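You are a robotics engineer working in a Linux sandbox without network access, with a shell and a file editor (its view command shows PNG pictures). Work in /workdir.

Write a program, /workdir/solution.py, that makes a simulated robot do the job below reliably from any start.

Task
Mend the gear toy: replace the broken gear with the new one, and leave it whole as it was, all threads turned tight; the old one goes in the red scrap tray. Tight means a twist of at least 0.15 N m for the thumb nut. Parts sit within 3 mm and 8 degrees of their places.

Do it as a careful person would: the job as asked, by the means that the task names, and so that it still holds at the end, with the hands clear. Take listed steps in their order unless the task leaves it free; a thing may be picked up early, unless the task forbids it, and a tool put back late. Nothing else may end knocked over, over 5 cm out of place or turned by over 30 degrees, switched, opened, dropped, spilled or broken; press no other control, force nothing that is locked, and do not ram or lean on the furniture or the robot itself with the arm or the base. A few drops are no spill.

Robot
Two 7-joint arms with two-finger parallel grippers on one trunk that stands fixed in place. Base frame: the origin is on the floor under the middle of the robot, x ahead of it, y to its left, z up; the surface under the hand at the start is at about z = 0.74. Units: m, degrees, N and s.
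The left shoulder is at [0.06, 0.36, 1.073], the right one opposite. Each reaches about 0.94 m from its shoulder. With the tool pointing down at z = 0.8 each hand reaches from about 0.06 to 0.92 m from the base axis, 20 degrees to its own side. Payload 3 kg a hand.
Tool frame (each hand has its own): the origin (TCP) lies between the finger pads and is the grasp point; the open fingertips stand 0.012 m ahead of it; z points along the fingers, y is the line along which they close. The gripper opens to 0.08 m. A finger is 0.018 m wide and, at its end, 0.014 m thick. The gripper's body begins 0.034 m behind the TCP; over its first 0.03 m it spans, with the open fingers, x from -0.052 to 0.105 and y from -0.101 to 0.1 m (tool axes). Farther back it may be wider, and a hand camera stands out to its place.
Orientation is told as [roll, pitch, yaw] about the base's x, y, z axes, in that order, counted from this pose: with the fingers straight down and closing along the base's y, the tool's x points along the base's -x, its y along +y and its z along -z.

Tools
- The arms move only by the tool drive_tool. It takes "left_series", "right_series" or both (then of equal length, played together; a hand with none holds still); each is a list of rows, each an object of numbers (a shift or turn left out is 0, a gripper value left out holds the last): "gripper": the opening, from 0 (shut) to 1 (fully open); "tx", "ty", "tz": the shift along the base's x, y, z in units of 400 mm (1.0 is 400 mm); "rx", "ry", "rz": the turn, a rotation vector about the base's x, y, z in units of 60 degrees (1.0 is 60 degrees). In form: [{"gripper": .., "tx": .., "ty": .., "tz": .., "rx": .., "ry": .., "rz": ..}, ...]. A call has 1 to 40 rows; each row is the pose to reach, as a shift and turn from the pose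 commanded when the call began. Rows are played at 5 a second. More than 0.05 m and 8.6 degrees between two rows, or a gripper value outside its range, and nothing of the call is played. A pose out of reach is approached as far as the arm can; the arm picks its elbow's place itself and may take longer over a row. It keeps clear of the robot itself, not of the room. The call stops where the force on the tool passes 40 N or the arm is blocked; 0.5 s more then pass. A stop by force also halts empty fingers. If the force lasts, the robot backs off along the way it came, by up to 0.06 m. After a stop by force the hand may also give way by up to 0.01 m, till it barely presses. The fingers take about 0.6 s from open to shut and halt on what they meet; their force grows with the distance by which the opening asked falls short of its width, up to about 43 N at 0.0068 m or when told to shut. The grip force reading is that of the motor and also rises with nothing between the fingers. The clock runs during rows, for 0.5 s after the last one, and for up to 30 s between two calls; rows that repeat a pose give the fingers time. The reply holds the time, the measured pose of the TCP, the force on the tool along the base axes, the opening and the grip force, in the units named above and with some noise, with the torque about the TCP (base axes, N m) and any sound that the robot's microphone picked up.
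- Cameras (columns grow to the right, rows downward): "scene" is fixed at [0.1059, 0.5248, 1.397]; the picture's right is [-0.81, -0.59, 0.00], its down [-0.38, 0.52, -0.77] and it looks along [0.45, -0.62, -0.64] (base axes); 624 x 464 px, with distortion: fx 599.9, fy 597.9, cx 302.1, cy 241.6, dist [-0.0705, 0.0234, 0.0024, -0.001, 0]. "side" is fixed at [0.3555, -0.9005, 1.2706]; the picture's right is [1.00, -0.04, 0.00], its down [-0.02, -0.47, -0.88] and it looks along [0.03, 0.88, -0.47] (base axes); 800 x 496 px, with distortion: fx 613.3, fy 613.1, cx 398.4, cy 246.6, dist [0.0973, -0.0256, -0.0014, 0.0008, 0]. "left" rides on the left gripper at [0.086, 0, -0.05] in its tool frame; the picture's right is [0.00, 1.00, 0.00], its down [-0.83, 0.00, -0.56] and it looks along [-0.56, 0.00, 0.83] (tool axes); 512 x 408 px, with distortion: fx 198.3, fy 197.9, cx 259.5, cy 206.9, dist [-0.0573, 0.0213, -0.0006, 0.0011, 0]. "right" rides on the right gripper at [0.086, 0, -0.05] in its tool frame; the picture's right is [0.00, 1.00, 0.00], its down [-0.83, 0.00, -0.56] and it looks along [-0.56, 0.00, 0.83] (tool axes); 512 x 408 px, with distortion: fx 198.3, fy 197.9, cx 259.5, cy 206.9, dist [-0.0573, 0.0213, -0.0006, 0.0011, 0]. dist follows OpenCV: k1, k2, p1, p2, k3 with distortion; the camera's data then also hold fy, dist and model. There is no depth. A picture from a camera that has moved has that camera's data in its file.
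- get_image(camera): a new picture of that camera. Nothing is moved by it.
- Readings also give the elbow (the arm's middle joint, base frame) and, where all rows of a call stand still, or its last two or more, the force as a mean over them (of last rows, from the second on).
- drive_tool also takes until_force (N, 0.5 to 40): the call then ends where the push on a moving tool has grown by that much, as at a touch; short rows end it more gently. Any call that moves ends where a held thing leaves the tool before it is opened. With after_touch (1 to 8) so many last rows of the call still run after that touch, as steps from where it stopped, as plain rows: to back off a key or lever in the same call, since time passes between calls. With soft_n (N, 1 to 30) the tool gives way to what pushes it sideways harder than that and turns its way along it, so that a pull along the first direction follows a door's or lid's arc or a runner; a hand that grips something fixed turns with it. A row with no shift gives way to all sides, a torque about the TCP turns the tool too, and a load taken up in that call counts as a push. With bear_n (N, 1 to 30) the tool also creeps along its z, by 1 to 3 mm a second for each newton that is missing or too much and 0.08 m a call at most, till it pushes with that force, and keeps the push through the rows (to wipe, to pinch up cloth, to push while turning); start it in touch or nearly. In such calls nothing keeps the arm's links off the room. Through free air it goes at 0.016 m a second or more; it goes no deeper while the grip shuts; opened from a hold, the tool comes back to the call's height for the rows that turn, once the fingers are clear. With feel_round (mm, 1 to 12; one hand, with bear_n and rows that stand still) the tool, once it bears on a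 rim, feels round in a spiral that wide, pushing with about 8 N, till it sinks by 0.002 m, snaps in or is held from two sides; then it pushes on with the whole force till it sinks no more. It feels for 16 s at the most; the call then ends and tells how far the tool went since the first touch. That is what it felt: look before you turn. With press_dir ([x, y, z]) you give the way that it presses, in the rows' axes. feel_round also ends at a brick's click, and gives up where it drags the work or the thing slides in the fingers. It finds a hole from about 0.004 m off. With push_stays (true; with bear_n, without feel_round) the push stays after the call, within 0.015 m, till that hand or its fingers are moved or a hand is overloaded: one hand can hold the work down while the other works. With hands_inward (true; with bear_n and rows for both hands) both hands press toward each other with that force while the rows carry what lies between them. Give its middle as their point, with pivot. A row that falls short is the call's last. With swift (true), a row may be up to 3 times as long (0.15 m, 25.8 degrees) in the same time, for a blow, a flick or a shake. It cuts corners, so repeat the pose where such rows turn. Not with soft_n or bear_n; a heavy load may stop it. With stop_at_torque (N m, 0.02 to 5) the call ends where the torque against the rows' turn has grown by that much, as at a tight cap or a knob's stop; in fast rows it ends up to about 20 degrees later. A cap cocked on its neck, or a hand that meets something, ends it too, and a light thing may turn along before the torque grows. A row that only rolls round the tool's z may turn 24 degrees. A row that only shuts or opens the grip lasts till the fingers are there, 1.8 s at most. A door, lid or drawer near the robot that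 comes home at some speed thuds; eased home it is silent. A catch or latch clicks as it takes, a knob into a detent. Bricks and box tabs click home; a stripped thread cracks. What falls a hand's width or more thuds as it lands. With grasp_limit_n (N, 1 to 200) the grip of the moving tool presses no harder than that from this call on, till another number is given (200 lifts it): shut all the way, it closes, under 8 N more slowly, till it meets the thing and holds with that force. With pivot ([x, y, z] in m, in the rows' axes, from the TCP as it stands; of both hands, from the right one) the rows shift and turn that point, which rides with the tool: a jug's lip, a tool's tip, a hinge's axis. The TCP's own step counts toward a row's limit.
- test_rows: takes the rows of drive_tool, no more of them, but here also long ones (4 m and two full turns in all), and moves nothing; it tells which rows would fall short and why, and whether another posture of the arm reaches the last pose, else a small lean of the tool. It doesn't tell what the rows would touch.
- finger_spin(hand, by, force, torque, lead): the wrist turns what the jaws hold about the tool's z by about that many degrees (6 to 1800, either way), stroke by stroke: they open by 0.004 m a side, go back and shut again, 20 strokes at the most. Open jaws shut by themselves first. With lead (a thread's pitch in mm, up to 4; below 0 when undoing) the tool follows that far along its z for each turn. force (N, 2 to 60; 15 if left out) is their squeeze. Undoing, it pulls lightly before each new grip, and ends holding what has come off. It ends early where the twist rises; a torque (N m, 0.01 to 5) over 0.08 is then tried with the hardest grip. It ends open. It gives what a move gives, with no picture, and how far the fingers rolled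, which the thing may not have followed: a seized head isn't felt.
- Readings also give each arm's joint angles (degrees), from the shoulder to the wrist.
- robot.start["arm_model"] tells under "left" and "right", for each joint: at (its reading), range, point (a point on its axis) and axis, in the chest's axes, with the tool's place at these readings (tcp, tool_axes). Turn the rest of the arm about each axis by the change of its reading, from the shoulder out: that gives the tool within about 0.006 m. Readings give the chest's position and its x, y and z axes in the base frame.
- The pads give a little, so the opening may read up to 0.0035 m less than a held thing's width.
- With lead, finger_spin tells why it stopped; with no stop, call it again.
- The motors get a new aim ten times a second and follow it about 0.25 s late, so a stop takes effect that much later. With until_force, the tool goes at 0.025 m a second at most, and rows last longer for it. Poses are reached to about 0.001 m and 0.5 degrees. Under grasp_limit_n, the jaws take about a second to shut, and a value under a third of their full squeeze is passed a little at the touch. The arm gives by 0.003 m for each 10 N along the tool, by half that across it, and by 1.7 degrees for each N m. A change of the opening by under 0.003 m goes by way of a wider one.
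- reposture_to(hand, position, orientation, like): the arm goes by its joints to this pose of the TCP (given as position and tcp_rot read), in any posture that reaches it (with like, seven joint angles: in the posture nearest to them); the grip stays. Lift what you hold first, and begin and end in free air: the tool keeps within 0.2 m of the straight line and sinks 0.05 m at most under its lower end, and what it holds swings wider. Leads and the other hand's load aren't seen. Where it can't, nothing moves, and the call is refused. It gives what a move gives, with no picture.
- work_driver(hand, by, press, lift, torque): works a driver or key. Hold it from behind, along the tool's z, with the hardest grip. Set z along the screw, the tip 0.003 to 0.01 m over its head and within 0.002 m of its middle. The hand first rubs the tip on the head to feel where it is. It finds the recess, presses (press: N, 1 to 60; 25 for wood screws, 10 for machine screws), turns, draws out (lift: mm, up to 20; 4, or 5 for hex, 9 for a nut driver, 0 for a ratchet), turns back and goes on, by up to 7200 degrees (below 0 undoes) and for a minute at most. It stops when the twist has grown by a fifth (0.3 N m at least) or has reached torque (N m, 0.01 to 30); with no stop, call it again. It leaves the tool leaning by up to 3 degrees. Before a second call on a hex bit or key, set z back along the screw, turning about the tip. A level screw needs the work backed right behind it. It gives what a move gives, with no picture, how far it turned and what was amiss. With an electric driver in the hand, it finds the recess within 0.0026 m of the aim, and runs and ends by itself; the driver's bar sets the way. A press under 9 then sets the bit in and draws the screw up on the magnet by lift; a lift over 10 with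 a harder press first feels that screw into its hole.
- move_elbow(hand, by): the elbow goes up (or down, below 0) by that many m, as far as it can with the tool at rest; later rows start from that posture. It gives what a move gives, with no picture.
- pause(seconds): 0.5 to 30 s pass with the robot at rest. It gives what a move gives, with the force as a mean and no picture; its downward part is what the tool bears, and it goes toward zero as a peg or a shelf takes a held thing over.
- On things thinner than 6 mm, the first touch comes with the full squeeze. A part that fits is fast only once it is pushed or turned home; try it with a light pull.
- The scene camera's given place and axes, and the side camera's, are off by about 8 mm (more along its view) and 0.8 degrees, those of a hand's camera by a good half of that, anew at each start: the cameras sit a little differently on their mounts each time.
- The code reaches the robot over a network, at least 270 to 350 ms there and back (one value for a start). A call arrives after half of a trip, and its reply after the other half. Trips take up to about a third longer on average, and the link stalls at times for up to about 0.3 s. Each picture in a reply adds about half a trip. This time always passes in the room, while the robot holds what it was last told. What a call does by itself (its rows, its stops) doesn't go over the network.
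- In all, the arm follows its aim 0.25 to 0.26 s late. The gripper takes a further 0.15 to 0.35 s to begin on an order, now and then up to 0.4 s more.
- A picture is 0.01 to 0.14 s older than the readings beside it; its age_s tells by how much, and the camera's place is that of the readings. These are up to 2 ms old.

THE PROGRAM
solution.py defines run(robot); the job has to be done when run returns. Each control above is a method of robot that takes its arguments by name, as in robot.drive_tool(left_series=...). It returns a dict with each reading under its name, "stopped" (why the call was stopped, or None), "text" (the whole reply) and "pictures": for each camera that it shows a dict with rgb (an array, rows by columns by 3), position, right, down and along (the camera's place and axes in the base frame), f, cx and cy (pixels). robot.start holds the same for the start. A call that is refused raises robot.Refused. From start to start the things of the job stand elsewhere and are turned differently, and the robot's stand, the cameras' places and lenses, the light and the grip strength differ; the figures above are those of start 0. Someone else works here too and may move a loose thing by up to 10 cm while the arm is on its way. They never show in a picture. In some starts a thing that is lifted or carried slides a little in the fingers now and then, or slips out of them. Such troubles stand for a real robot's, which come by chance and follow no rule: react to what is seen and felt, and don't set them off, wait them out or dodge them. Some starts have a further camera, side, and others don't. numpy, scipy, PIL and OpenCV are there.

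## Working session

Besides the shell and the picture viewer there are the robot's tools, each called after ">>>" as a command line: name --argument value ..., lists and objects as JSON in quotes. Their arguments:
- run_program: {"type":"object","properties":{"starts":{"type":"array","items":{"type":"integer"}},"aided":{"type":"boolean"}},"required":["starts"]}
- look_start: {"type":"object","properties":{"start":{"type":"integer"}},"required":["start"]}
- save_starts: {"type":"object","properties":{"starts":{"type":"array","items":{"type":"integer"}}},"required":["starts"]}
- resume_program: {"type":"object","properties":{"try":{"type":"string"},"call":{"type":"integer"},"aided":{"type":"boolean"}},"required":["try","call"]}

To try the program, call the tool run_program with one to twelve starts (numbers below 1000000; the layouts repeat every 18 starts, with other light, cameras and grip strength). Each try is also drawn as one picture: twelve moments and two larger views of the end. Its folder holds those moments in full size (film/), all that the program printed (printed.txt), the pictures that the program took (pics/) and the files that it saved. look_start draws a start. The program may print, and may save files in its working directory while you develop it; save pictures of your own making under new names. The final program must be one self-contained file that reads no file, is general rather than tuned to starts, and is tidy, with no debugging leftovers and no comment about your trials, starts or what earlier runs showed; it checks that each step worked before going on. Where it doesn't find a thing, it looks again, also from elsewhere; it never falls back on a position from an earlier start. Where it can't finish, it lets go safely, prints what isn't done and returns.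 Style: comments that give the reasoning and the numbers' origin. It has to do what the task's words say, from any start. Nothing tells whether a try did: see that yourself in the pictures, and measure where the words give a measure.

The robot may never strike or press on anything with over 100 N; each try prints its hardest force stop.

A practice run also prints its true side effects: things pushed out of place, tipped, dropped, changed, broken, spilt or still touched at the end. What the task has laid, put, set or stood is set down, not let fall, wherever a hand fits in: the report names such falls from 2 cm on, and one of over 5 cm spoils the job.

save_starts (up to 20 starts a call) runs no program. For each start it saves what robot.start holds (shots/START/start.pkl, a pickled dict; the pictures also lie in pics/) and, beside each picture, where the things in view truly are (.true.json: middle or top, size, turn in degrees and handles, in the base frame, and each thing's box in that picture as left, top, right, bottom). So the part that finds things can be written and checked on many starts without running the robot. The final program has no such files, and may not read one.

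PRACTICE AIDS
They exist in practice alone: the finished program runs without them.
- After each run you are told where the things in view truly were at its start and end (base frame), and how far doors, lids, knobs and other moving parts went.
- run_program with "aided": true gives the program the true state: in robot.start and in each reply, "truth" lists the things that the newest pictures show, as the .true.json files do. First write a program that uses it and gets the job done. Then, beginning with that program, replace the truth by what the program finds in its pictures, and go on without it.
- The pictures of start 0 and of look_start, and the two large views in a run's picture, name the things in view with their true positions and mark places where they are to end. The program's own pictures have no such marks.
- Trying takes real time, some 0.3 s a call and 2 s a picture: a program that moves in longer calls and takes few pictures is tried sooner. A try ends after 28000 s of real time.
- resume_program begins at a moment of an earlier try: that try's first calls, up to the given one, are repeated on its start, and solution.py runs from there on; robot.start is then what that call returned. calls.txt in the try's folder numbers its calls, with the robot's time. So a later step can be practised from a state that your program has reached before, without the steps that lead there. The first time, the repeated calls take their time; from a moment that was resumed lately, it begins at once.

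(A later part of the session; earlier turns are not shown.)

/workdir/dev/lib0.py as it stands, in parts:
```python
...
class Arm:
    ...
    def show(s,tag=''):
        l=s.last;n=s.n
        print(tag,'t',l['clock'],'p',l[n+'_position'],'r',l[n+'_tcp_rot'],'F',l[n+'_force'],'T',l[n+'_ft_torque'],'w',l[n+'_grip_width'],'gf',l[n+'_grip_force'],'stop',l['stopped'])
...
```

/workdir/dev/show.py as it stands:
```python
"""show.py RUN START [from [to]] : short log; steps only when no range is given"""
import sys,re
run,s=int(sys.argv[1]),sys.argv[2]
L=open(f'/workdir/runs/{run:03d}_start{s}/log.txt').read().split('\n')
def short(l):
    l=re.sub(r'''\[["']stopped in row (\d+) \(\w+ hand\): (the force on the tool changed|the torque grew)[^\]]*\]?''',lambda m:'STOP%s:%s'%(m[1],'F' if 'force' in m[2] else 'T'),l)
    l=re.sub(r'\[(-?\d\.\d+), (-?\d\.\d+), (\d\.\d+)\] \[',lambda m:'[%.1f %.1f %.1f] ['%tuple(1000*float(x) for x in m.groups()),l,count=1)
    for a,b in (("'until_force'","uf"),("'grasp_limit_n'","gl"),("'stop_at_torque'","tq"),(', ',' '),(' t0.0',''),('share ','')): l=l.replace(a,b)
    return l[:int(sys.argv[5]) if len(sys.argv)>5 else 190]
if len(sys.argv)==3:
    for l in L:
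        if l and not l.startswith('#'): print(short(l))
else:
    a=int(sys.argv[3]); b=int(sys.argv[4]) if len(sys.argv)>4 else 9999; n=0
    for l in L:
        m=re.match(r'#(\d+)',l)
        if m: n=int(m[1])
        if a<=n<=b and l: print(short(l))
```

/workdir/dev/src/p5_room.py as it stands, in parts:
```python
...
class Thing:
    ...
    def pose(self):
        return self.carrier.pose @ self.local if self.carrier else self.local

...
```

>>> run_program --starts '[0,1,2,3,5,6,9,10]' --aided true

```text
start 0: the program ran to its end; ended at 1094 s after 445 calls; force stops 1, the hardest at 46 N; side effects: sp flower is still touched; picture: runs/039_start0/film.png
truly, at the start (base frame, m): gear toy base middle [0.394, -0.068, 0.777], turned -114.0 degrees; crank gear middle [0.411, -0.029, 0.788], turned -99.0 degrees; flower gear middle [0.377, -0.106, 0.788], turned -99.0 degrees; new gear middle [0.584, -0.402, 0.758], turned -8.0 degrees; gear cover middle [0.394, -0.068, 0.795], turned -114.0 degrees; thumb nut middle [0.428, 0.009, 0.801], turned -114.0 degrees; thumb nut middle [0.359, -0.144, 0.801], turned -114.0 degrees; crank middle [0.409, -0.04, 0.819], turned -99.0 degrees; flower wheel middle [0.376, -0.108, 0.816], turned -99.0 degrees; broken gear middle [0.397, -0.069, 0.778], turned -114.0 degrees; scrap top [0.489, 0.126, 0.753], turned -89.0 degrees; gear toy leaflet middle [0.744, 0.001, 0.873], turned -79.0 degrees; red scrap tray middle [0.489, 0.126, 0.761], turned -89.0 degrees; tennis ball middle [0.577, 0.412, 0.777], turned 65.0 degrees; white odds dish middle [0.577, 0.412, 0.751], turned -114.0 degrees; sample pot plant middle [0.874, -0.44, 0.851], turned -90.0 degrees
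truly, at the end (base frame, m): gear toy base middle [0.402, -0.15, 0.945], turned -180.0 degrees; crank gear middle [0.442, -0.15, 0.928], turned -133.0 degrees; flower gear middle [0.374, -0.15, 0.98], turned -131.0 degrees; new gear middle [0.403, -0.15, 0.945], turned -51.0 degrees; gear cover middle [0.412, -0.15, 0.96], turned 180.0 degrees; thumb nut middle [0.483, -0.15, 0.914], turned -120.0 degrees; thumb nut middle [0.349, -0.15, 1.014], turned 139.0 degrees; crank middle [0.454, -0.157, 0.958], turned -133.0 degrees; flower wheel middle [0.388, -0.152, 1.005], turned -130.0 degrees; broken gear middle [0.492, 0.123, 0.763], turned -120.0 degrees; scrap top [0.49, 0.126, 0.753], turned -89.0 degrees; repair board middle [0.415, -0.145, 0.744], turned -89.0 degrees; tennis ball middle [0.577, 0.412, 0.777], turned 65.0 degrees; white odds dish middle [0.577, 0.412, 0.751], turned -114.0 degrees; red scrap tray middle [0.49, 0.126, 0.761], turned -89.0 degrees; gear toy leaflet middle [0.744, 0.001, 0.873], turned -79.0 degrees
Trying again: the right hand met something on its way down.
Trying again: the flower wheel isn't fast.
Trying again: the right hand was stopped in row 13 (right hand): the force on the tool passed its limit at 46 N (the readings are from after the stop); the commanded pose is now the measured one.
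Trying again: the toy isn't where it was.
Trying again: the toy is nowhere to be seen.
Trying again: the toy is nowhere to be seen.
GAVE UP at 12 push the flower wheel home the toy is nowhere to be seen

start 1: the program ran to its end; ended at 924 s after 409 calls; force stops 0; side effects: none; picture: runs/039_start1/film.png
truly, at the start (base frame, m): gear toy base middle [0.578, -0.124, 0.777], turned -123.0 degrees; crank gear middle [0.601, -0.089, 0.788], turned -108.0 degrees; flower gear middle [0.556, -0.159, 0.788], turned -108.0 degrees; new gear middle [0.673, -0.373, 0.759], turned -139.0 degrees; gear cover middle [0.578, -0.124, 0.795], turned -123.0 degrees; thumb nut middle [0.624, -0.053, 0.801], turned -123.0 degrees; thumb nut middle [0.533, -0.194, 0.801], turned -123.0 degrees; crank middle [0.598, -0.099, 0.819], turned -108.0 degrees; flower wheel middle [0.555, -0.161, 0.816], turned -108.0 degrees; broken gear middle [0.581, -0.125, 0.778], turned -123.0 degrees; scrap top [0.695, 0.162, 0.753], turned -89.0 degrees; red scrap tray middle [0.695, 0.162, 0.761], turned -89.0 degrees; repair board middle [0.618, -0.109, 0.744], turned -89.0 degrees
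truly, at the end (base frame, m): gear toy base middle [0.572, -0.124, 0.777], turned -121.0 degrees; crank gear middle [0.594, -0.088, 0.788], turned -115.0 degrees; flower gear middle [0.551, -0.16, 0.788], turned -113.0 degrees; new gear middle [0.572, -0.124, 0.778], turned -138.0 degrees; gear cover middle [0.573, -0.125, 0.795], turned -121.0 degrees; thumb nut middle [0.616, -0.052, 0.801], turned -34.0 degrees; thumb nut middle [0.529, -0.196, 0.801], turned 78.0 degrees; crank middle [0.591, -0.098, 0.819], turned -107.0 degrees; flower wheel middle [0.55, -0.162, 0.816], turned -106.0 degrees; broken gear middle [0.701, 0.16, 0.763], turned -90.0 degrees; scrap top [0.696, 0.162, 0.753], turned -89.0 degrees; repair board middle [0.618, -0.109, 0.744], turned -89.0 degrees; tennis ball middle [0.676, 0.406, 0.777], turned 58.0 degrees; red scrap tray middle [0.696, 0.162, 0.761], turned -89.0 degrees; white odds dish middle [0.676, 0.406, 0.751], turned -121.0 degrees; gear toy leaflet middle [0.928, -0.128, 0.873], turned -86.0 degrees
Trying again: the thumb nut isn't where it was.
Trying again: the crank isn't fast.
DONE 923.5 real 1378 cpu 30 mem 227

start 2: the program ran to its end; ended at 992 s after 424 calls; force stops 0; side effects: none; picture: runs/039_start2/film.png
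truly, at the start (base frame, m): gear toy base middle [0.404, -0.146, 0.777], turned -88.0 degrees; crank gear middle [0.403, -0.104, 0.788], turned -73.0 degrees; flower gear middle [0.406, -0.188, 0.788], turned -73.0 degrees; new gear middle [0.522, -0.392, 0.759], turned -175.0 degrees; gear cover middle [0.404, -0.146, 0.795], turned -88.0 degrees; thumb nut middle [0.401, -0.062, 0.801], turned -88.0 degrees; thumb nut middle [0.407, -0.23, 0.801], turned -88.0 degrees; crank middle [0.406, -0.114, 0.819], turned -73.0 degrees; flower wheel middle [0.407, -0.19, 0.816], turned -73.0 degrees; broken gear middle [0.407, -0.146, 0.778], turned -88.0 degrees; scrap top [0.489, 0.107, 0.753], turned -90.0 degrees; gear toy leaflet middle [0.735, -0.187, 0.873], turned -101.0 degrees; red scrap tray middle [0.489, 0.107, 0.761], turned -90.0 degrees; repair board middle [0.408, -0.162, 0.744], turned -90.0 degrees; tennis ball middle [0.703, 0.315, 0.777], turned 96.0 degrees; white odds dish middle [0.703, 0.315, 0.751], turned -83.0 degrees
truly, at the end (base frame, m): gear toy base middle [0.399, -0.147, 0.777], turned -85.0 degrees; crank gear middle [0.396, -0.105, 0.788], turned -76.0 degrees; flower gear middle [0.403, -0.189, 0.788], turned -75.0 degrees; new gear middle [0.399, -0.147, 0.778], turned -126.0 degrees; gear cover middle [0.4, -0.147, 0.795], turned -85.0 degrees; thumb nut middle [0.393, -0.064, 0.801], turned 57.0 degrees; thumb nut middle [0.406, -0.231, 0.801], turned -59.0 degrees; crank middle [0.4, -0.115, 0.819], turned -70.0 degrees; flower wheel middle [0.403, -0.191, 0.816], turned -70.0 degrees; broken gear middle [0.492, 0.107, 0.763], turned -59.0 degrees; scrap top [0.49, 0.107, 0.753], turned -90.0 degrees; repair board middle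 [0.408, -0.162, 0.744], turned -90.0 degrees; red scrap tray middle [0.49, 0.107, 0.761], turned -90.0 degrees; tennis ball middle [0.703, 0.315, 0.777], turned 96.0 degrees; white odds dish middle [0.703, 0.315, 0.751], turned -83.0 degrees; gear toy leaflet middle [0.735, -0.187, 0.873], turned -101.0 degrees
Trying again: the left hand was stopped in row 4 (left hand): the held thing left the tool; the commanded pose is now the measured one.
Trying again: the cover isn't where it was.
Trying again: the crank isn't fast.
DONE 991.5 real 1509 cpu 31 mem 228

start 3: the program ran to its end; ended at 890 s after 366 calls; force stops 0; side effects: none; picture: runs/039_start3/film.png
truly, at the start (base frame, m): gear toy base middle [0.437, -0.175, 0.777], turned -100.0 degrees; crank gear middle [0.445, -0.134, 0.788], turned -85.0 degrees; flower gear middle [0.43, -0.216, 0.788], turned -85.0 degrees; new gear middle [0.468, -0.34, 0.759], turned 55.0 degrees; gear cover middle [0.437, -0.175, 0.795], turned -100.0 degrees; thumb nut middle [0.452, -0.092, 0.801], turned -100.0 degrees; thumb nut middle [0.423, -0.258, 0.801], turned -100.0 degrees; crank middle [0.445, -0.144, 0.819], turned -85.0 degrees; flower wheel middle [0.43, -0.218, 0.816], turned -85.0 degrees; broken gear middle [0.44, -0.176, 0.778], turned -100.0 degrees; scrap top [0.531, 0.035, 0.753], turned 87.0 degrees; gear toy leaflet middle [0.835, -0.005, 0.873], turned -79.0 degrees; red scrap tray middle [0.531, 0.035, 0.761], turned 87.0 degrees; repair board middle [0.469, -0.129, 0.744], turned -89.0 degrees
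truly, at the end (base frame, m): gear toy base middle [0.437, -0.175, 0.777], turned -100.0 degrees; crank gear middle [0.444, -0.133, 0.788], turned -92.0 degrees; flower gear middle [0.43, -0.216, 0.788], turned -86.0 degrees; new gear middle [0.437, -0.175, 0.778], turned 61.0 degrees; gear cover middle [0.436, -0.174, 0.795], turned -100.0 degrees; thumb nut middle [0.451, -0.092, 0.801], turned -99.0 degrees; thumb nut middle [0.422, -0.258, 0.801], turned -65.0 degrees; crank middle [0.414, -0.021, 0.765], turned -84.0 degrees; flower wheel middle [0.45, -0.44, 0.768], turned -85.0 degrees; broken gear middle [0.536, 0.034, 0.763], turned -93.0 degrees; scrap top [0.532, 0.035, 0.753], turned 87.0 degrees; repair board middle [0.469, -0.129, 0.744], turned -89.0 degrees; red scrap tray middle [0.532, 0.035, 0.761], turned 87.0 degrees; gear toy leaflet middle [0.835, -0.005, 0.873], turned -79.0 degrees
Trying again: the crank didn't go on.
Trying again: the left hand met something on its way down.
Trying again: the left hand met something on its way down.
Trying again: the left hand met something on its way down.
Trying again: the left hand met something on its way down.
GAVE UP at 11 push the crank home the left hand met something on its way down

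start 5: the program ran to its end; ended at 852 s after 368 calls; force stops 0; side effects: none; picture: runs/039_start5/film.png
truly, at the start (base frame, m): gear toy base middle [0.467, -0.05, 0.777], turned -99.0 degrees; crank gear middle [0.473, -0.008, 0.788], turned -84.0 degrees; flower gear middle [0.461, -0.091, 0.788], turned -84.0 degrees; new gear middle [0.561, -0.237, 0.759], turned -10.0 degrees; gear cover middle [0.467, -0.05, 0.795], turned -99.0 degrees; thumb nut middle [0.48, 0.033, 0.801], turned -99.0 degrees; thumb nut middle [0.454, -0.133, 0.801], turned -99.0 degrees; crank middle [0.474, -0.019, 0.819], turned -84.0 degrees; flower wheel middle [0.461, -0.093, 0.816], turned -84.0 degrees; broken gear middle [0.47, -0.05, 0.778], turned -99.0 degrees; scrap top [0.394, 0.148, 0.753], turned -34.0 degrees; gear toy leaflet middle [0.778, 0.086, 0.873], turned -100.0 degrees; red scrap tray middle [0.394, 0.148, 0.761], turned -34.0 degrees; repair board middle [0.417, -0.016, 0.744], turned -89.0 degrees; sample pot plant middle [0.874, -0.34, 0.851], turned -90.0 degrees; tennis ball middle [0.609, 0.492, 0.777], turned 102.0 degrees
truly, at the end (base frame, m): gear toy base middle [0.467, -0.05, 0.777], turned -99.0 degrees; crank gear middle [0.473, -0.009, 0.788], turned -83.0 degrees; flower gear middle [0.461, -0.091, 0.788], turned -84.0 degrees; new gear middle [0.467, -0.05, 0.778], turned 14.0 degrees; gear cover middle [0.467, -0.051, 0.795], turned -99.0 degrees; thumb nut middle [0.48, 0.033, 0.801], turned -103.0 degrees; thumb nut middle [0.455, -0.133, 0.801], turned -122.0 degrees; crank middle [0.475, -0.019, 0.819], turned -83.0 degrees; flower wheel middle [0.461, -0.093, 0.816], turned -82.0 degrees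; broken gear middle [0.397, 0.147, 0.763], turned -94.0 degrees; scrap top [0.394, 0.148, 0.753], turned -34.0 degrees; repair board middle [0.418, -0.016, 0.744], turned -89.0 degrees; tennis ball middle [0.609, 0.492, 0.777], turned 102.0 degrees; white odds dish middle [0.609, 0.492, 0.751], turned -77.0 degrees; red scrap tray middle [0.394, 0.148, 0.761], turned -34.0 degrees; gear toy leaflet middle [0.778, 0.086, 0.873], turned -100.0 degrees
DONE 851.7 real 1265 cpu 30 mem 228

start 6: the program ran to its end; ended at 556 s after 237 calls; force stops 6, the hardest at 64 N; side effects: sp cover is still touched; picture: runs/039_start6/film.png
truly, at the start (base frame, m): gear toy base middle [0.38, -0.002, 0.777], turned -85.0 degrees; crank gear middle [0.376, 0.04, 0.788], turned -70.0 degrees; flower gear middle [0.384, -0.043, 0.788], turned -70.0 degrees; new gear middle [0.417, -0.183, 0.759], turned 124.0 degrees; gear cover middle [0.38, -0.002, 0.795], turned -85.0 degrees; thumb nut middle [0.372, 0.082, 0.801], turned -85.0 degrees; thumb nut middle [0.388, -0.085, 0.801], turned -85.0 degrees; crank middle [0.38, 0.03, 0.819], turned -70.0 degrees; flower wheel middle [0.385, -0.045, 0.816], turned -70.0 degrees; broken gear middle [0.383, -0.001, 0.778], turned -85.0 degrees; scrap top [0.533, 0.125, 0.753], turned 90.0 degrees; red scrap tray middle [0.533, 0.125, 0.761], turned 90.0 degrees; gear toy leaflet middle [0.747, 0.068, 0.873], turned -89.0 degrees; repair board middle [0.41, 0.003, 0.744], turned -90.0 degrees; tennis ball middle [0.569, 0.516, 0.777], turned 104.0 degrees; sample pot plant middle [0.874, -0.34, 0.851], turned -90.0 degrees
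truly, at the end (base frame, m): gear toy base middle [0.378, 0.0, 0.777], turned -85.0 degrees; crank gear middle [0.374, 0.042, 0.788], turned -68.0 degrees; flower gear middle [0.382, -0.042, 0.788], turned -69.0 degrees; new gear middle [0.378, 0.0, 0.778], turned 138.0 degrees; gear cover middle [0.378, 0.001, 0.796], turned -86.0 degrees; thumb nut middle [0.288, -0.063, 0.756], turned 8.0 degrees; thumb nut middle [0.301, -0.137, 0.756], turned 42.0 degrees; crank middle [0.413, 0.164, 0.771], turned -84.0 degrees; flower wheel middle [0.514, -0.227, 0.768], turned -70.0 degrees; broken gear middle [0.536, 0.126, 0.763], turned -90.0 degrees; scrap top [0.533, 0.125, 0.753], turned 90.0 degrees; repair board middle [0.41, 0.003, 0.744], turned -90.0 degrees; tennis ball middle [0.569, 0.516, 0.777], turned 104.0 degrees; white odds dish middle [0.569, 0.516, 0.751], turned -75.0 degrees; red scrap tray middle [0.533, 0.125, 0.761], turned 90.0 degrees; folded red t-shirt middle [0.578, 0.794, 0.77], turned -89.0 degrees
Trying again: the right hand was stopped in row 17 (right hand): the force on the tool passed its limit at 40 N (the readings are from after the stop); the commanded pose is now the measured one.
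Trying again: the right hand was stopped in row 7 (right hand): the force on the tool passed its limit at 40 N (the readings are from after the stop); the commanded pose is now the measured one.
Trying again: the right hand was stopped in row 7 (right hand): the force on the tool passed its limit at 40 N (the readings are from after the stop); the commanded pose is now the measured one.
Trying again: the right hand was stopped in row 7 (right hand): the force on the tool passed its limit at 40 N (the readings are from after the stop); the commanded pose is now the measured one.
Trying again: the right hand was stopped in row 7 (right hand): the force on the tool passed its limit at 40 N (the readings are from after the stop); the commanded pose is now the measured one.
GAVE UP at 9 screw a thumb nut tight the right hand was stopped in row 7 (right hand): the force on the tool passed its limit at 64 N (the readings are from after the stop); the commanded pose is now the measured one

start 9: the program ran to its end; ended at 888 s after 388 calls; force stops 0; side effects: none; picture: runs/039_start9/film.png
truly, at the start (base frame, m): gear toy base middle [0.475, -0.226, 0.777], turned -71.0 degrees; crank gear middle [0.461, -0.187, 0.788], turned -56.0 degrees; flower gear middle [0.489, -0.266, 0.788], turned -56.0 degrees; new gear middle [0.615, -0.181, 0.759], turned 60.0 degrees; gear cover middle [0.475, -0.226, 0.795], turned -71.0 degrees; thumb nut middle [0.447, -0.147, 0.801], turned -71.0 degrees; thumb nut middle [0.502, -0.306, 0.801], turned -71.0 degrees; crank middle [0.467, -0.196, 0.819], turned -56.0 degrees; flower wheel middle [0.49, -0.268, 0.816], turned -56.0 degrees; broken gear middle [0.478, -0.225, 0.778], turned -71.0 degrees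; scrap top [0.581, 0.022, 0.753], turned -88.0 degrees; red scrap tray middle [0.581, 0.022, 0.761], turned -88.0 degrees; gear toy leaflet middle [0.854, -0.104, 0.873], turned -74.0 degrees; repair board middle [0.508, -0.25, 0.744], turned -88.0 degrees; tennis ball middle [0.751, 0.294, 0.777], turned 67.0 degrees
truly, at the end (base frame, m): gear toy base middle [0.478, -0.225, 0.777], turned -72.0 degrees; crank gear middle [0.465, -0.185, 0.788], turned -56.0 degrees; flower gear middle [0.492, -0.265, 0.788], turned -57.0 degrees; new gear middle [0.479, -0.225, 0.778], turned 63.0 degrees; gear cover middle [0.479, -0.225, 0.795], turned -71.0 degrees; thumb nut middle [0.452, -0.145, 0.801], turned 24.0 degrees; thumb nut middle [0.505, -0.305, 0.801], turned -4.0 degrees; crank middle [0.471, -0.194, 0.819], turned -56.0 degrees; flower wheel middle [0.493, -0.266, 0.816], turned -57.0 degrees; broken gear middle [0.584, 0.023, 0.763], turned -59.0 degrees; scrap top [0.581, 0.022, 0.753], turned -88.0 degrees; repair board middle [0.508, -0.25, 0.744], turned -88.0 degrees; folded red t-shirt middle [0.678, 0.594, 0.77], turned -89.0 degrees; folded red t-shirt middle [0.681, 0.598, 0.75], turned -91.0 degrees; tennis ball middle [0.751, 0.294, 0.777], turned 67.0 degrees; red scrap tray middle [0.581, 0.022, 0.761], turned -88.0 degrees
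Trying again: the right hand was stopped in row 11 (right hand): the held thing left the tool; the commanded pose is now the measured one.
Trying again: the thumb nut isn't where it was.
DONE 888.1 real 1338 cpu 28 mem 227

start 10: the program ran to its end; ended at 246 s after 109 calls; force stops 0; side effects: none; picture: runs/039_start10/film.png
truly, at the start (base frame, m): gear toy base middle [0.428, -0.065, 0.777], turned -142.0 degrees; crank gear middle [0.461, -0.04, 0.788], turned -127.0 degrees; flower gear middle [0.395, -0.091, 0.788], turned -127.0 degrees; new gear middle [0.496, -0.321, 0.759], turned -10.0 degrees; gear cover middle [0.428, -0.065, 0.795], turned -142.0 degrees; thumb nut middle [0.494, -0.014, 0.801], turned -142.0 degrees; thumb nut middle [0.361, -0.117, 0.801], turned -142.0 degrees; crank middle [0.455, -0.048, 0.819], turned -127.0 degrees; flower wheel middle [0.393, -0.093, 0.816], turned -127.0 degrees; broken gear middle [0.43, -0.068, 0.778], turned -142.0 degrees; scrap top [0.539, 0.229, 0.753], turned -90.0 degrees; gear toy leaflet middle [0.735, 0.039, 0.873], turned -91.0 degrees; red scrap tray middle [0.539, 0.229, 0.761], turned -90.0 degrees; repair board middle [0.457, -0.04, 0.744], turned -90.0 degrees; tennis ball middle [0.628, 0.483, 0.777], turned 79.0 degrees; white odds dish middle [0.628, 0.483, 0.751], turned -100.0 degrees
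truly, at the end (base frame, m): gear toy base middle [0.428, -0.066, 0.777], turned -142.0 degrees; crank gear middle [0.462, -0.04, 0.788], turned -127.0 degrees; flower gear middle [0.395, -0.091, 0.788], turned -128.0 degrees; new gear middle [0.496, -0.321, 0.759], turned -10.0 degrees; gear cover middle [0.428, -0.066, 0.795], turned -142.0 degrees; thumb nut middle [0.495, -0.014, 0.801], turned -142.0 degrees; thumb nut middle [0.362, -0.117, 0.801], turned -142.0 degrees; crank middle [0.455, -0.049, 0.819], turned -127.0 degrees; flower wheel middle [0.497, -0.251, 0.769], turned -166.0 degrees; broken gear middle [0.43, -0.068, 0.778], turned -142.0 degrees; scrap top [0.539, 0.229, 0.753], turned -90.0 degrees; repair board middle [0.457, -0.04, 0.744], turned -90.0 degrees; red scrap tray middle [0.539, 0.229, 0.761], turned -90.0 degrees; tennis ball middle [0.628, 0.483, 0.777], turned 79.0 degrees; white odds dish middle [0.628, 0.483, 0.751], turned -100.0 degrees; gear toy leaflet middle [0.735, 0.039, 0.873], turned -91.0 degrees
Trying again: the right hand was stopped in row 14 (right hand): the held thing left the tool; the commanded pose is now the measured one.
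Trying again: the flower wheel isn't where it was.
Trying again: the toy isn't where it was.
Trying again: the toy isn't where it was.
Trying again: the toy isn't where it was.
Trying again: the toy isn't where it was.
Trying again: the toy isn't where it was.
GAVE UP at 2 pull off the crank the toy isn't where it was
```

```bash
cd /workdir; ls runs | tail -8
```

```text
039_start0
039_start1
039_start10
039_start2
039_start3
039_start5
039_start6
039_start9
```

```bash
cd /workdir; cat > dev/s.sh <<'E'
#!/bin/bash
# s.sh RUN START FROM TO
python3 /workdir/dev/show.py $1 $2 $3 $4 ${5:-200} | sed 's/ j \[[^]]*\]//; s/ *$//; s/the right hand was stopped in //; s/the left hand was stopped in //; s/; the commanded pose.*//'
E
chmod +x dev/s.sh; grep -n '!!' runs/039_start10/log.txt | cut -c1-60 | head -3; dev/s.sh 39 10 30 70
```

```text
50:!! Trying again: the right hand was stopped in row 14 (ri
53:!! Trying again: the flower wheel isn't where it was.
69:!! Trying again: the toy isn't where it was.
#30 68s l x5 [460.8 -40.6 838.1] [-0.3 -31.6 -141.9] w 0.0001 F [-2.23 2.06 17.95] Tz -0.02 {'bear_n': 20 'push_stays': True}
#31 73s r x23 [391.8 -92.9 884.6] [0.1 -18.1 37.5] w 0.0362 F [-1.2 -0.1 0.1] Tz -0.02
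#32 pic9 right
   measure toy True 0.86 (428.1 -65.7 749.0 y-142.6) change (-0.9 0.5 0.0 y-0.3) TRUE [0.428 -0.066] y-142.0 t0 z[0.749 0.805]
#33 77s r x9 [396.0 -90.4 846.6] [0.1 -18.1 37.5] w 0.0362 F [-0.4 -0.7 -0.1] Tz 0.0 {uf: 6}
#34 78s r x2 [395.6 -90.9 842.0] [-0.4 -18.0 37.7] w 0.0362 F [0.8 -0.6 0.6] Tz 0.02 {uf: 6}
#35 79s r x2 [394.5 -91.5 839.2] [0.2 -17.6 37.5] w 0.0362 F [-0.4 -0.2 0.0] Tz -0.02 {uf: 6}
#36 81s r x2 [394.2 -91.4 839.4] [0.2 -17.6 37.5] w 0.0196 F [-0.09 0.29 -0.18] Tz -0.02 {gl: 200}
#37 83s r x9 [395.1 -92.0 874.0] [0.1 -17.6 37.5] w 0.0196 F [-0.7 -0.1 -0.1] Tz 0.01  ['heard: pop']
#38 84s l x3 [475.4 -27.8 904.0] [-0.3 -32.0 -141.9] w 0.0001 F [0.7 0.0 0.2] Tz 0.0
#39 94s l x18 [477.5 325.2 930.5] [0.1 -0.1 -104.1] w 0.0001 F [-1.0 1.1 0.3] Tz 0.02
#40 98s r x23 [519.0 -230.2 873.7] [-0.2 0.0 71.7] w 0.0 F [0.1 -0.2 -0.3] Tz 0.02  ['stopped in row 14 (right hand): the held thing left the tool
!! Trying again: row 14 (right hand): the held thing left the tool
#41 102s r x13 [524.6 -226.0 812.7] [0.2 -17.5 132.2] w 0.0 F [-0.5 -0.4 -0.5] Tz 0.03
#42 pic10 right
!! Trying again: the flower wheel isn't where it was.
#43 103s r x1 [524.6 -226.0 812.7] [0.2 -17.5 132.3] w 0.0079 F [0.16 -0.27 0.11] Tz -0.02
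#44 105s r x5 [524.3 -227.3 876.8] [0.2 -17.4 132.2] w 0.0079 F [0.1 0.4 0.4] Tz 0.0
#45 110s r x21 [525.6 -223.7 1020.7] [-0.1 14.8 0.0] w 0.0798 F [-0.5 0.2 -0.4] Tz 0.01
#46 pic11 right
   recognise flower wheel True (493.9 -257.5 749.0 y-18.4)TRUE [0.497 -0.251] y-166.0 t46 z[0.723 0.815]
== 2 pull off the crank call 46 real 166 cpu 16
#47 116s r x19 [393.5 -91.9 890.0] [0.2 0.2 37.5] w 0.0798 F [-0.4 0.7 -0.1] Tz -0.03
#48 pic12 right
   measure toy True 0.85 (429.0 -65.5 749.0 y-142.7) change (-0.9 0.4 0.0 y-0.1) TRUE [0.428 -0.066] y-142.0 t0 z[0.749 0.805]
#49 119s r x10 [395.8 -91.7 847.5] [-0.1 -32.4 37.7] w 0.0153 F [-0.6 0.5 0.0] Tz 0.01
#50 121s r x7 [397.7 -90.2 832.5] [0.2 -31.7 37.0] w 0.0153 F [-0.6 0.3 0.4] Tz 0.0 {uf: 6} ['right hand out of reach approached as far as the arm can: row 5 (row 5: joint 6 at its end (1
#51 122s r x5 [397.6 -89.2 828.6] [-0.3 -31.1 37.2] w 0.0153 F [-0.8 0.1 0.1] Tz 0.0 {uf: 6} ['right hand out of reach approached as far as the arm can: row 2 (row 2: joint 6 at its end (
#52 123s r x4 [397.5 -89.3 826.7] [-0.3 -31.1 37.2] w 0.0153 F [0.3 0.2 -0.2] Tz -0.01 {uf: 6} ['right hand out of reach approached as far as the arm can: row 1 (row 1: joint 6 at its end
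#53 124s r x4 [397.7 -89.0 823.1] [-0.1 -30.6 37.1] w 0.0153 F [0.4 -1.2 0.3] Tz -0.02 {uf: 6} ['right hand out of reach approached as far as the arm can: row 2 (row 2: joint 6 at its end
#54 126s r x6 [397.8 -88.8 817.8] [0.0 -30.1 37.6] w 0.0153 F [0.0 0.6 0.1] Tz -0.01 {uf: 3} ['right hand out of reach approached as far as the arm can: row 5 (row 5: joint 6 at its end (
!! Trying again: the toy isn't where it was.
#55 128s r x5 [398.0 -88.3 878.7] [0.0 -30.1 37.5] w 0.0153 F [-0.7 0.7 0.0] Tz 0.03
#56 133s r x20 [428.7 -65.1 1020.4] [-0.3 14.8 0.1] w 0.0797 F [0.7 0.1 0.7] Tz 0.01
#57 pic13 right
   recognise toy True (428.1 -65.7 749.0 y-142.5)TRUE [0.428 -0.066] y-142.0 t0 z[0.749 0.805]
#58 139s r x16 [393.9 -89.7 888.0] [0.1 0.3 37.4] w 0.0797 F [1.0 -0.3 -0.9] Tz 0.02
#59 pic14 right
   measure toy True 0.88 (428.9 -65.6 749.0 y-142.6) change (-0.7 0.4 0.0 y-0.1) TRUE [0.428 -0.066] y-142.0 t0 z[0.749 0.805]
#60 143s r x10 [397.2 -92.7 849.8] [0.4 -31.8 37.2] w 0.0149 F [0.0 0.3 0.1] Tz 0.01
#61 145s r x7 [396.6 -91.2 835.5] [0.0 -31.7 37.4] w 0.0149 F [0.7 0.0 -0.4] Tz 0.02 {uf: 6} ['right hand out of reach approached as far as the arm can: row 4 (row 4: joint 6 at its end (
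#62 146s r x5 [396.0 -90.2 832.5] [-0.1 -31.6 37.4] w 0.0149 F [0.8 -0.3 0.7] Tz 0.03 {uf: 6} ['right hand out of reach approached as far as the arm can: row 2 (row 2: joint 6 at its end
#63 147s r x5 [397.2 -89.7 828.2] [0.1 -31.2 37.3] w 0.0149 F [-0.3 0.5 0.0] Tz 0.0 {uf: 6} ['right hand out of reach approached as far as the arm can: row 2 (row 2: joint 6 at its end (1
#64 148s r x4 [397.1 -89.8 824.7] [0.2 -30.7 37.3] w 0.0149 F [0.2 -0.3 -0.7] Tz -0.01 {uf: 6} ['right hand out of reach approached as far as the arm can: row 2 (row 2: joint 6 at its end
#65 150s r x6 [398.2 -89.0 819.0] [-0.2 -30.1 37.5] w 0.0149 F [-1.1 0.6 0.4] Tz 0.0 {uf: 3} ['right hand out of reach approached as far as the arm can: row 5 (row 5: joint 6 at its end (
!! Trying again: the toy isn't where it was.
#66 152s r x5 [398.5 -90.8 879.5] [-0.2 -30.1 37.5] w 0.0149 F [-0.9 0.2 0.2] Tz 0.04
#67 157s r x20 [427.7 -65.8 1019.8] [-0.3 14.8 0.0] w 0.08 F [0.9 0.2 0.1] Tz 0.02
#68 pic15 right
   recognise toy True (427.8 -66.0 749.0 y-142.5)TRUE [0.428 -0.066] y-142.0 t0 z[0.749 0.805]
#69 163s r x16 [396.4 -90.1 889.6] [0.5 0.0 37.1] w 0.08 F [-0.5 0.5 0.6] Tz 0.01
#70 pic16 right
   measure toy True 0.86 (428.9 -65.4 749.0 y-142.6) change (-1.2 0.2 0.0 y-0.1) TRUE [0.428 -0.066] y-142.0 t0 z[0.749 0.805]
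```

```bash
cd /workdir; for s in 2 9; do n=$(grep -B3 'left the tool' runs/039_start$s/log.txt | grep -o '^#[0-9]*' | tail -1 | tr -d '#'); dev/s.sh 39 $s $((n-4)) $((n+12)); echo; done
```

```text
#238 566s l x2 [338.2 137.4 762.6] [-0.4 0.1 -117.4] w 0.0706 F [-0.1 -0.2 -0.2] Tz -0.04 {uf: 6}
#239 568s l x2 [338.3 137.2 761.6] [-0.4 0.1 -117.4] w 0.0537 F [0.18 0.17 0.16] Tz 0.03 {gl: 25}
#240 570s l x5 [338.5 137.2 777.5] [-0.4 0.1 -117.4] w 0.0537 F [0.5 0.2 -0.8] Tz -0.02 {uf: 3}
#241 573s r x9 [422.1 -570.5 930.3] [-0.2 0.0 15.7] w 0.033 F [1.4 0.2 0.5] Tz -0.02
#242 575s l x17 [340.6 131.5 843.6] [-0.5 -0.1 -117.9] w 0.0267 F [0.3 -0.9 -0.3] Tz -0.02  ['stopped in row 4 (left hand): the held thing left the tool
!! Trying again: row 4 (left hand): the held thing left the tool
#243 577s l x3 [338.5 132.9 878.4] [-0.4 -0.1 -117.9] w 0.0 F [0.3 0.2 -0.2] Tz -0.01
#244 581s l x16 [329.8 -151.0 848.1] [-0.6 0.2 -87.4] w 0.0 F [-0.6 0.6 0.6] Tz -0.02
#245 pic32 left
!! Trying again: the cover isn't where it was.
#246 583s l x1 [329.8 -150.6 847.3] [-0.6 0.1 -87.4] w 0.0079 F [0.0 0.06 0.04] Tz -0.03
#247 584s l x3 [329.5 -149.3 878.3] [-0.6 0.1 -87.4] w 0.0079 F [0.2 -0.1 -0.7] Tz 0.03
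#248 589s l x19 [473.8 286.8 930.1] [-0.2 0.0 -35.3] w 0.0079 F [0.3 0.4 0.0] Tz 0.0
#249 595s r x26 [336.6 -144.4 1020.5] [-0.1 15.2 0.0] w 0.0801 F [-0.1 -0.1 0.2] Tz 0.02
#250 pic33 right
   recognise cover True (343.2 136.2 749.0 y-117.7)TRUE [0.343 0.137] y-118.0 t0 z[0.749 0.76]
#251 599s r x10 [472.8 -288.2 1019.5] [0.2 -0.3 -28.0] w 0.0801 F [0.0 -0.7 0.1] Tz -0.03
#252 604s l x17 [343.0 135.0 807.2] [0.0 0.1 -117.7] w 0.0695 F [-0.5 0.1 0.2] Tz 0.01
#253 pic34 left
   measure cover True 0.41 0.41 0.02 0.41 0.41 0.01 (343.0 136.7 749.0 y-117.5) change (-0.4 -0.4 0.0 y0.2) TRUE [0.343 0.137] y-118.0 t0 z[0.749 0.76]
#254 608s l x9 [343.9 137.5 770.6] [0.0 0.2 -117.7] w 0.0695 F [-0.4 0.4 -0.4] Tz -0.01 {uf: 6}

#232 530s r x2 [538.0 -100.5 771.2] [-0.1 -0.1 -145.8] w 0.0408 F [0.7 0.0 0.1] Tz -0.01 {uf: 6}
#233 531s r x2 [536.9 -99.7 770.2] [-0.1 -0.1 -145.8] w 0.0408 F [-0.1 -0.3 -0.2] Tz 0.02 {uf: 6}
#234 533s r x2 [536.9 -99.8 770.2] [-0.2 0.4 -145.8] w 0.0243 F [0.05 0.07 0.13] Tz 0.02 {gl: 25}
#235 535s r x5 [537.8 -98.5 784.8] [-0.2 0.4 -145.8] w 0.0242 F [0.1 0.0 0.1] Tz 0.04 {uf: 3}
#236 538s r x14 [494.6 -124.3 852.2] [0.1 0.1 152.1] w 0.0001 F [-1.4 0.2 0.9] Tz 0.01  ['stopped in row 11 (right hand): the held thing left the tool
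!! Trying again: row 11 (right hand): the held thing left the tool
#237 540s r x3 [494.3 -123.8 878.5] [0.0 0.2 151.5] w 0.0001 F [0.6 -0.7 0.1] Tz -0.01
#238 542s r x7 [449.4 -145.6 853.2] [-0.1 0.4 124.3] w 0.0001 F [0.5 0.0 -0.3] Tz 0.03
#239 pic35 right
!! Trying again: the thumb nut isn't where it was.
#240 544s r x1 [449.5 -146.0 852.9] [0.0 0.4 124.3] w 0.0079 F [0.15 0.23 0.31] Tz 0.0
#241 545s r x3 [450.1 -146.6 879.0] [-0.1 0.4 124.3] w 0.0079 F [-0.5 0.7 -0.1] Tz -0.02
#242 550s r x17 [449.6 -144.9 1019.4] [-0.1 14.8 -0.3] w 0.0802 F [0.6 0.6 0.7] Tz 0.01
#243 pic36 right
   recognise thumb nut True (522.8 -160.8 749.0 y-161.0)TRUE [0.523 -0.161] y138.0 t0 z[0.749 0.763]
#244 555s r x10 [485.8 -150.8 1018.7] [0.2 0.3 134.4] w 0.0408 F [-0.1 -0.3 -0.9] Tz -0.02
#245 558s r x11 [522.5 -161.9 813.6] [-0.2 0.2 -160.6] w 0.0408 F [-0.5 1.4 -0.2] Tz 0.0
#246 pic37 right
   measure thumb nut True 0.43 0.43 0.47 0.47 (523.0 -160.5 749.0 y-161.0) change (-0.4 -0.2 0.0 y0.0) TRUE [0.523 -0.161] y138.0 t0 z[0.749 0.763]
#247 561s r x9 [522.7 -158.6 780.4] [0.1 -0.2 -161.1] w 0.0408 F [0.3 0.8 0.2] Tz -0.06 {uf: 6}
#248 562s r x3 [523.6 -160.7 773.3] [0.2 0.3 -161.1] w 0.0408 F [-1.6 -0.1 0.8] Tz 0.02 {uf: 6}
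```

```bash
cd /workdir; n=$(grep -B3 '!!' runs/039_start6/log.txt | grep -o '^#[0-9]*' | head -3 | tail -1 | tr -d '#'); dev/s.sh 39 6 $((n-22)) $((n+4)) 230
```

```text
#207 pic30 right
   measure toy True 0.75 (381.1 0.3 749.0 y-84.4) change (0.2 -0.1 0.0 y0.0) TRUE [0.381 0.0] y-84.0 t0 z[0.749 0.805]
== 8 put the cover back call 207 real 759 cpu 22
#208 493s r x9 [514.4 -58.2 807.8] [-0.1 0.0 95.9] w 0.0695 F [-0.6 -0.2 1.2] Tz 0.01
#209 pic31 right
   measure cover True 0.76 (513.6 -59.5 749.0 y-84.1) change (0.1 0.1 0.0 y-0.0) TRUE [0.513 -0.06] y-84.0 t0 z[0.749 0.76]
#210 497s r x9 [513.4 -60.3 769.9] [-0.1 0.0 95.9] w 0.0695 F [-0.1 0.2 -0.4] Tz -0.04 {uf: 6}
#211 498s r x2 [512.9 -59.7 766.4] [-0.2 -0.1 95.9] w 0.0695 F [-0.3 0.0 -0.4] Tz 0.01 {uf: 6}
#212 499s r x2 [513.4 -58.8 762.0] [-0.1 -0.1 95.9] w 0.0695 F [0.0 0.2 0.4] Tz -0.01 {uf: 6}
#213 501s r x2 [514.0 -60.0 762.2] [0.1 0.4 95.9] w 0.0695 F [-0.3 0.8 -0.1] Tz 0.02 {uf: 6}
#214 502s r x2 [513.8 -60.0 762.2] [0.1 0.4 95.9] w 0.0536 F [-0.14 -0.02 0.04] Tz 0.0 {gl: 25}
#215 504s r x5 [514.2 -59.7 777.8] [0.2 0.4 95.9] w 0.0536 F [0.4 0.9 -0.9] Tz -0.02 {uf: 3}
#216 508s r x11 [458.4 7.0 845.1] [0.1 0.2 95.6] w 0.0536 F [-0.2 0.0 -0.2] Tz 0.02
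#217 pic32 right
   hold cover 0.09 in tool [-0.6  0.  13.2] was [-0.6  0.  13.2] turned [0. 0. 0.] (458.3 7.5 831.9 y-84.4 t0.2) TRUE [0.459 0.007] y-84.0 t0 z[0.832 0.843]
   measure toy True 0.77 (381.6 0.6 749.0 y-84.5) change (-0.2 0.5 0.0 y-0.1) TRUE [0.381 0.0] y-84.0 t0 z[0.749 0.805]
#218 510s r x3 [383.3 0.4 843.0] [0.1 0.2 95.6] w 0.0536 F [-0.5 0.9 -0.7] Tz -0.01
#219 512s r x4 [382.4 0.5 830.7] [0.4 0.7 95.1] w 0.0536 F [-0.6 -0.4 -1.4] Tz 0.03 {uf: 6}
#220 513s r x2 [381.2 -0.2 826.0] [0.1 0.3 95.6] w 0.0536 F [-0.1 1.0 -1.3] Tz 0.02 {uf: 6}
#221 514s r x2 [381.9 0.8 823.1] [0.1 0.3 95.6] w 0.0536 F [0.5 0.7 0.1] Tz -0.01 {uf: 6}
#222 516s r x2 [381.5 -0.1 823.7] [0.1 0.3 95.6] w 0.0536 F [0.2 -0.3 -1.0] Tz 0.02 {uf: 6}
#223 519s r x14 [381.1 -0.3 803.2] [0.1 0.2 95.6] w 0.0535 F [-0.5 0.2 1.8] Tz -0.01 {uf: 5} STOP13:F
#224 520s r x1 [381.1 -0.3 803.2] [0.1 0.2 95.6] w 0.0697 F [0.06 0.24 0.18] Tz 0.0
#225 522s r x4 [382.1 -0.9 847.4] [0.1 0.2 95.6] w 0.0697 F [-0.4 -0.1 0.1] Tz 0.01
#226 pic33 right
   measure toy True 0.43 0.43 0.43 0.43 (381.4 0.3 749.0 y-84.4) change (0.3 -0.3 0.0 y0.1) TRUE [0.381 0.0] y-84.0 t0 z[0.749 0.805]
== 9 screw a thumb nut tight call 226 real 792 cpu 24
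#227 530s r x17 [322.7 -64.4 821.8] [34.4 -15.3 105.4] w 0.0431 F [-1.6 -0.9 5.3] Tz 0.0  ['stops so far: 1 the hardest at 40 N' 'stopped in row 17 (right hand): the force on the tool passed its limit at 40 N (the r
!! Trying again: row 17 (right hand): the force on the tool passed its limit at 40 N (the readings are from after the stop)
#228 531s r x4 [322.4 -63.5 878.0] [34.5 -14.9 105.4] w 0.0379 F [0.6 -0.1 0.3] Tz 0.02  ['stops so far: 1 the hardest at 40 N']
#229 535s r x7 [322.7 -66.8 822.1] [34.9 -15.5 105.2] w 0.0408 F [-0.2 -1.1 0.4] Tz -0.01  ['stops so far: 2 the hardest at 40 N' 'stopped in row 7 (right hand): the force on the tool passed its limit at 40 N (the r
!! Trying again: row 7 (right hand): the force on the tool passed its limit at 40 N (the readings are from after the stop)
#230 537s r x4 [322.4 -67.2 878.6] [35.1 -15.5 105.2] w 0.0408 F [0.7 -0.2 -0.1] Tz -0.02  ['stops so far: 2 the hardest at 40 N']
#231 540s r x7 [322.4 -64.9 821.5] [34.7 -15.5 105.3] w 0.0405 F [-1.2 -0.9 5.0] Tz -0.03  ['stops so far: 3 the hardest at 40 N' 'stopped in row 7 (right hand): the force on the tool passed its limit at 40 N (the r
!! Trying again: row 7 (right hand): the force on the tool passed its limit at 40 N (the readings are from after the stop)
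#232 542s r x4 [323.2 -64.6 879.0] [35.2 -15.7 105.1] w 0.0393 F [0.5 0.8 0.3] Tz 0.0  ['stops so far: 3 the hardest at 40 N']
#233 545s r x7 [320.7 -64.0 822.9] [35.4 -14.9 105.1] w 0.0408 F [0.2 0.4 2.0] Tz 0.01  ['stops so far: 4 the hardest at 40 N' 'stopped in row 7 (right hand): the force on the tool passed its limit at 40 N (the read
!! Trying again: row 7 (right hand): the force on the tool passed its limit at 40 N (the readings are from after the stop)
```

```bash
cd /workdir; n=$(grep -B3 '!!' runs/039_start3/log.txt | grep -o '^#[0-9]*' | head -3 | tail -1 | tr -d '#'); dev/s.sh 39 3 $((n-26)) $((n+8)) 300
```

```text
#319 777s l x5 [401.2 1.4 784.1] [0.0 -0.1 -69.8] w 0.0216 F [0.3 -0.1 -0.6] Tz 0.02 {uf: 3}
#320 779s r x6 [423.5 -569.1 930.2] [0.1 0.3 24.7] w 0.0325 F [-0.3 0.0 -0.6] Tz 0.02
#321 782s l x10 [442.9 -132.7 852.5] [-0.1 -0.2 -84.7] w 0.0216 F [0.1 -0.1 0.4] Tz -0.01
#322 pic39 left
   hold crank 0.52 in tool [-0.2 -0.  19.6] was [-0.3  0.  19.9] turned [-0.  -0.2  0.6] (442.8 -133.0 832.9 y-85.2 t0.4) TRUE [0.444 -0.143] y-84.0 t0 z[0.832 0.877]
   measure toy True 0.61 (437.0 -177.0 749.0 y-99.8) change (2.4 0.7 0.0 y0.2) TRUE [0.437 -0.175] y-100.0 t0 z[0.749 0.805]
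#323 784s l x2 [443.0 -132.5 852.4] [-0.1 -0.2 -84.7] w 0.0216 F [-0.32 0.1 -0.37] Tz 0.02 {gl: 200}
#324 785s l x2 [443.8 -135.7 847.3] [0.2 0.2 -84.2] w 0.0216 F [0.2 0.4 0.0] Tz -0.03
#325 786s l x3 [444.7 -135.5 838.1] [-0.1 0.6 -83.7] w 0.0216 F [0.5 -0.2 0.4] Tz 0.01 {uf: 6}
#326 788s l x3 [444.5 -135.6 832.5] [0.2 0.2 -83.7] w 0.0216 F [0.6 0.2 0.1] Tz -0.01 {uf: 6}
#327 789s l x2 [443.8 -134.7 829.9] [-0.1 -0.1 -84.2] w 0.0216 F [0.0 0.0 0.5] Tz 0.02 {uf: 6}
#328 791s l x2 [444.1 -136.4 830.1] [-0.1 0.6 -83.7] w 0.0216 F [-0.5 -0.3 -0.3] Tz -0.02 {uf: 6}
#329 793s l x10 [444.5 -137.0 827.4] [-0.1 0.6 -83.7] w 0.0216 F [0.0 -0.5 1.6] Tz -0.01 {uf: 18} STOP7:F
#330 810s l x5 [444.9 -138.5 827.3] [0.0 0.4 -84.0] w 0.0216 F [-0.31 -0.26 7.75] Tz -0.01 {'bear_n': 8 'feel_round': 2.5} ['the left tool went since the first touch: [0.0003 -0.0012 0.0001]']
#331 813s l x9 [445.1 -140.4 825.3] [0.4 0.1 -84.0] w 0.0216 F [0.8 -0.7 2.0] Tz 0.0 {uf: 18} STOP7:F
#332 830s l x5 [444.0 -142.5 825.3] [0.6 -0.1 -85.3] w 0.0216 F [0.24 -0.64 7.8] Tz -0.02 {'bear_n': 8 'feel_round': 2.5} ['the left tool went since the first touch: [-0.0015 -0.0018 0.0002]']
#333 832s l x8 [444.0 -145.2 822.7] [1.0 -0.3 -84.4] w 0.0215 F [0.1 -0.4 2.5] Tz 0.02 {uf: 18} STOP7:F
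#334 834s l x4 [443.3 -145.2 837.9] [1.0 -0.3 -84.4] w 0.0215 F [-0.7 0.2 0.2] Tz 0.0
#335 839s l x12 [412.5 -0.1 786.6] [0.0 0.3 -84.3] w 0.0215 F [-0.2 0.1 0.3] Tz -0.03
#336 pic40 left
   hold crank 0.11 in tool [-0.2 -0.  19.6] was [-0.2 -0.  19.6] turned [0. 0. 0.] (412.5 -0.2 767.0 y-84.8 t0.1) TRUE [0.414 -0.012] y-85.0 t17 z[0.761 0.816]
#337 841s l x4 [412.4 0.5 774.4] [0.0 0.4 -84.3] w 0.0215 F [-0.7 0.1 -0.9] Tz 0.0 {uf: 3}
#338 843s l x12 [412.4 0.1 768.5] [0.0 0.3 -84.2] w 0.0215 F [-0.5 0.4 0.2] Tz -0.04 {uf: 2} STOP6:F
#339 844s l x1 [412.4 0.1 768.5] [0.0 0.3 -84.2] w 0.0377 F [-0.08 0.13 -0.18] Tz -0.01
#340 846s l x4 [412.8 1.0 813.6] [0.0 0.3 -84.2] w 0.0377 F [0.3 0.0 -0.2] Tz -0.02
#341 pic41 left
   measure crank True 0.19 0.24 0.21 0.19 0.75 0.36 0.75 0.75 (412.2 1.9 756.8 y-84.1 t40.0) change (-1.9 0.0 7.8 y0.6 t40.0) TRUE [0.414 -0.021] y-84.0 t44 z[0.734 0.796]
!! Trying again: the crank didn't go on.
#342 849s l x5 [412.5 1.0 878.1] [0.0 0.3 -84.2] w 0.0377 F [0.2 0.3 -0.2] Tz -0.01
#343 852s l x12 [415.8 -40.1 807.1] [0.2 40.0 -84.5] w 0.0377 F [0.1 0.2 0.3] Tz -0.02
#344 pic42 left
   measure crank True 0.74 (412.6 1.7 756.6 y-83.4 t40.0) change (0.3 0.3 -0.0 y0.5) TRUE [0.414 -0.021] y-84.0 t44 z[0.734 0.796]
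#345 855s l x10 [414.9 -23.4 792.4] [0.7 39.4 -83.8] w 0.0377 F [-0.9 -0.6 0.5] Tz -0.02 {uf: 6} STOP7:F
#346 857s l x3 [414.6 -23.9 821.4] [1.1 39.8 -83.5] w 0.0377 F [0.3 0.6 -1.1] Tz 0.04
!! Trying again: the left hand met something on its way down.
#347 858s l x4 [414.8 -24.6 879.2] [1.0 39.8 -83.5] w 0.0377 F [0.9 -0.7 0.1] Tz 0.02
#348 861s l x7 [415.9 -39.3 806.4] [0.9 40.0 -83.8] w 0.0377 F [-0.1 -0.1 0.4] Tz -0.03
#349 pic43 left
   measure crank True 0.76 (412.5 1.4 756.4 y-84.3 t40.0) change (0.3 -0.1 0.0 y-0.7) TRUE [0.414 -0.021] y-84.0 t44 z[0.734 0.796]
#350 864s l x9 [415.4 -24.4 792.9] [0.9 39.8 -83.8] w 0.0377 F [1.1 -0.2 2.2] Tz 0.03 {uf: 6} STOP6:F
#351 865s l x3 [415.6 -23.9 822.0] [0.9 40.0 -83.8] w 0.0377 F [-0.5 0.1 -0.1] Tz 0.01
!! Trying again: the left hand met something on its way down.
#352 867s l x4 [414.7 -24.6 879.3] [0.9 40.0 -83.8] w 0.0377 F [0.1 -0.9 0.5] Tz 0.02
#353 869s l x7 [416.6 -40.0 806.3] [0.1 39.9 -84.5] w 0.0377 F [0.9 0.6 -0.1] Tz 0.06
```

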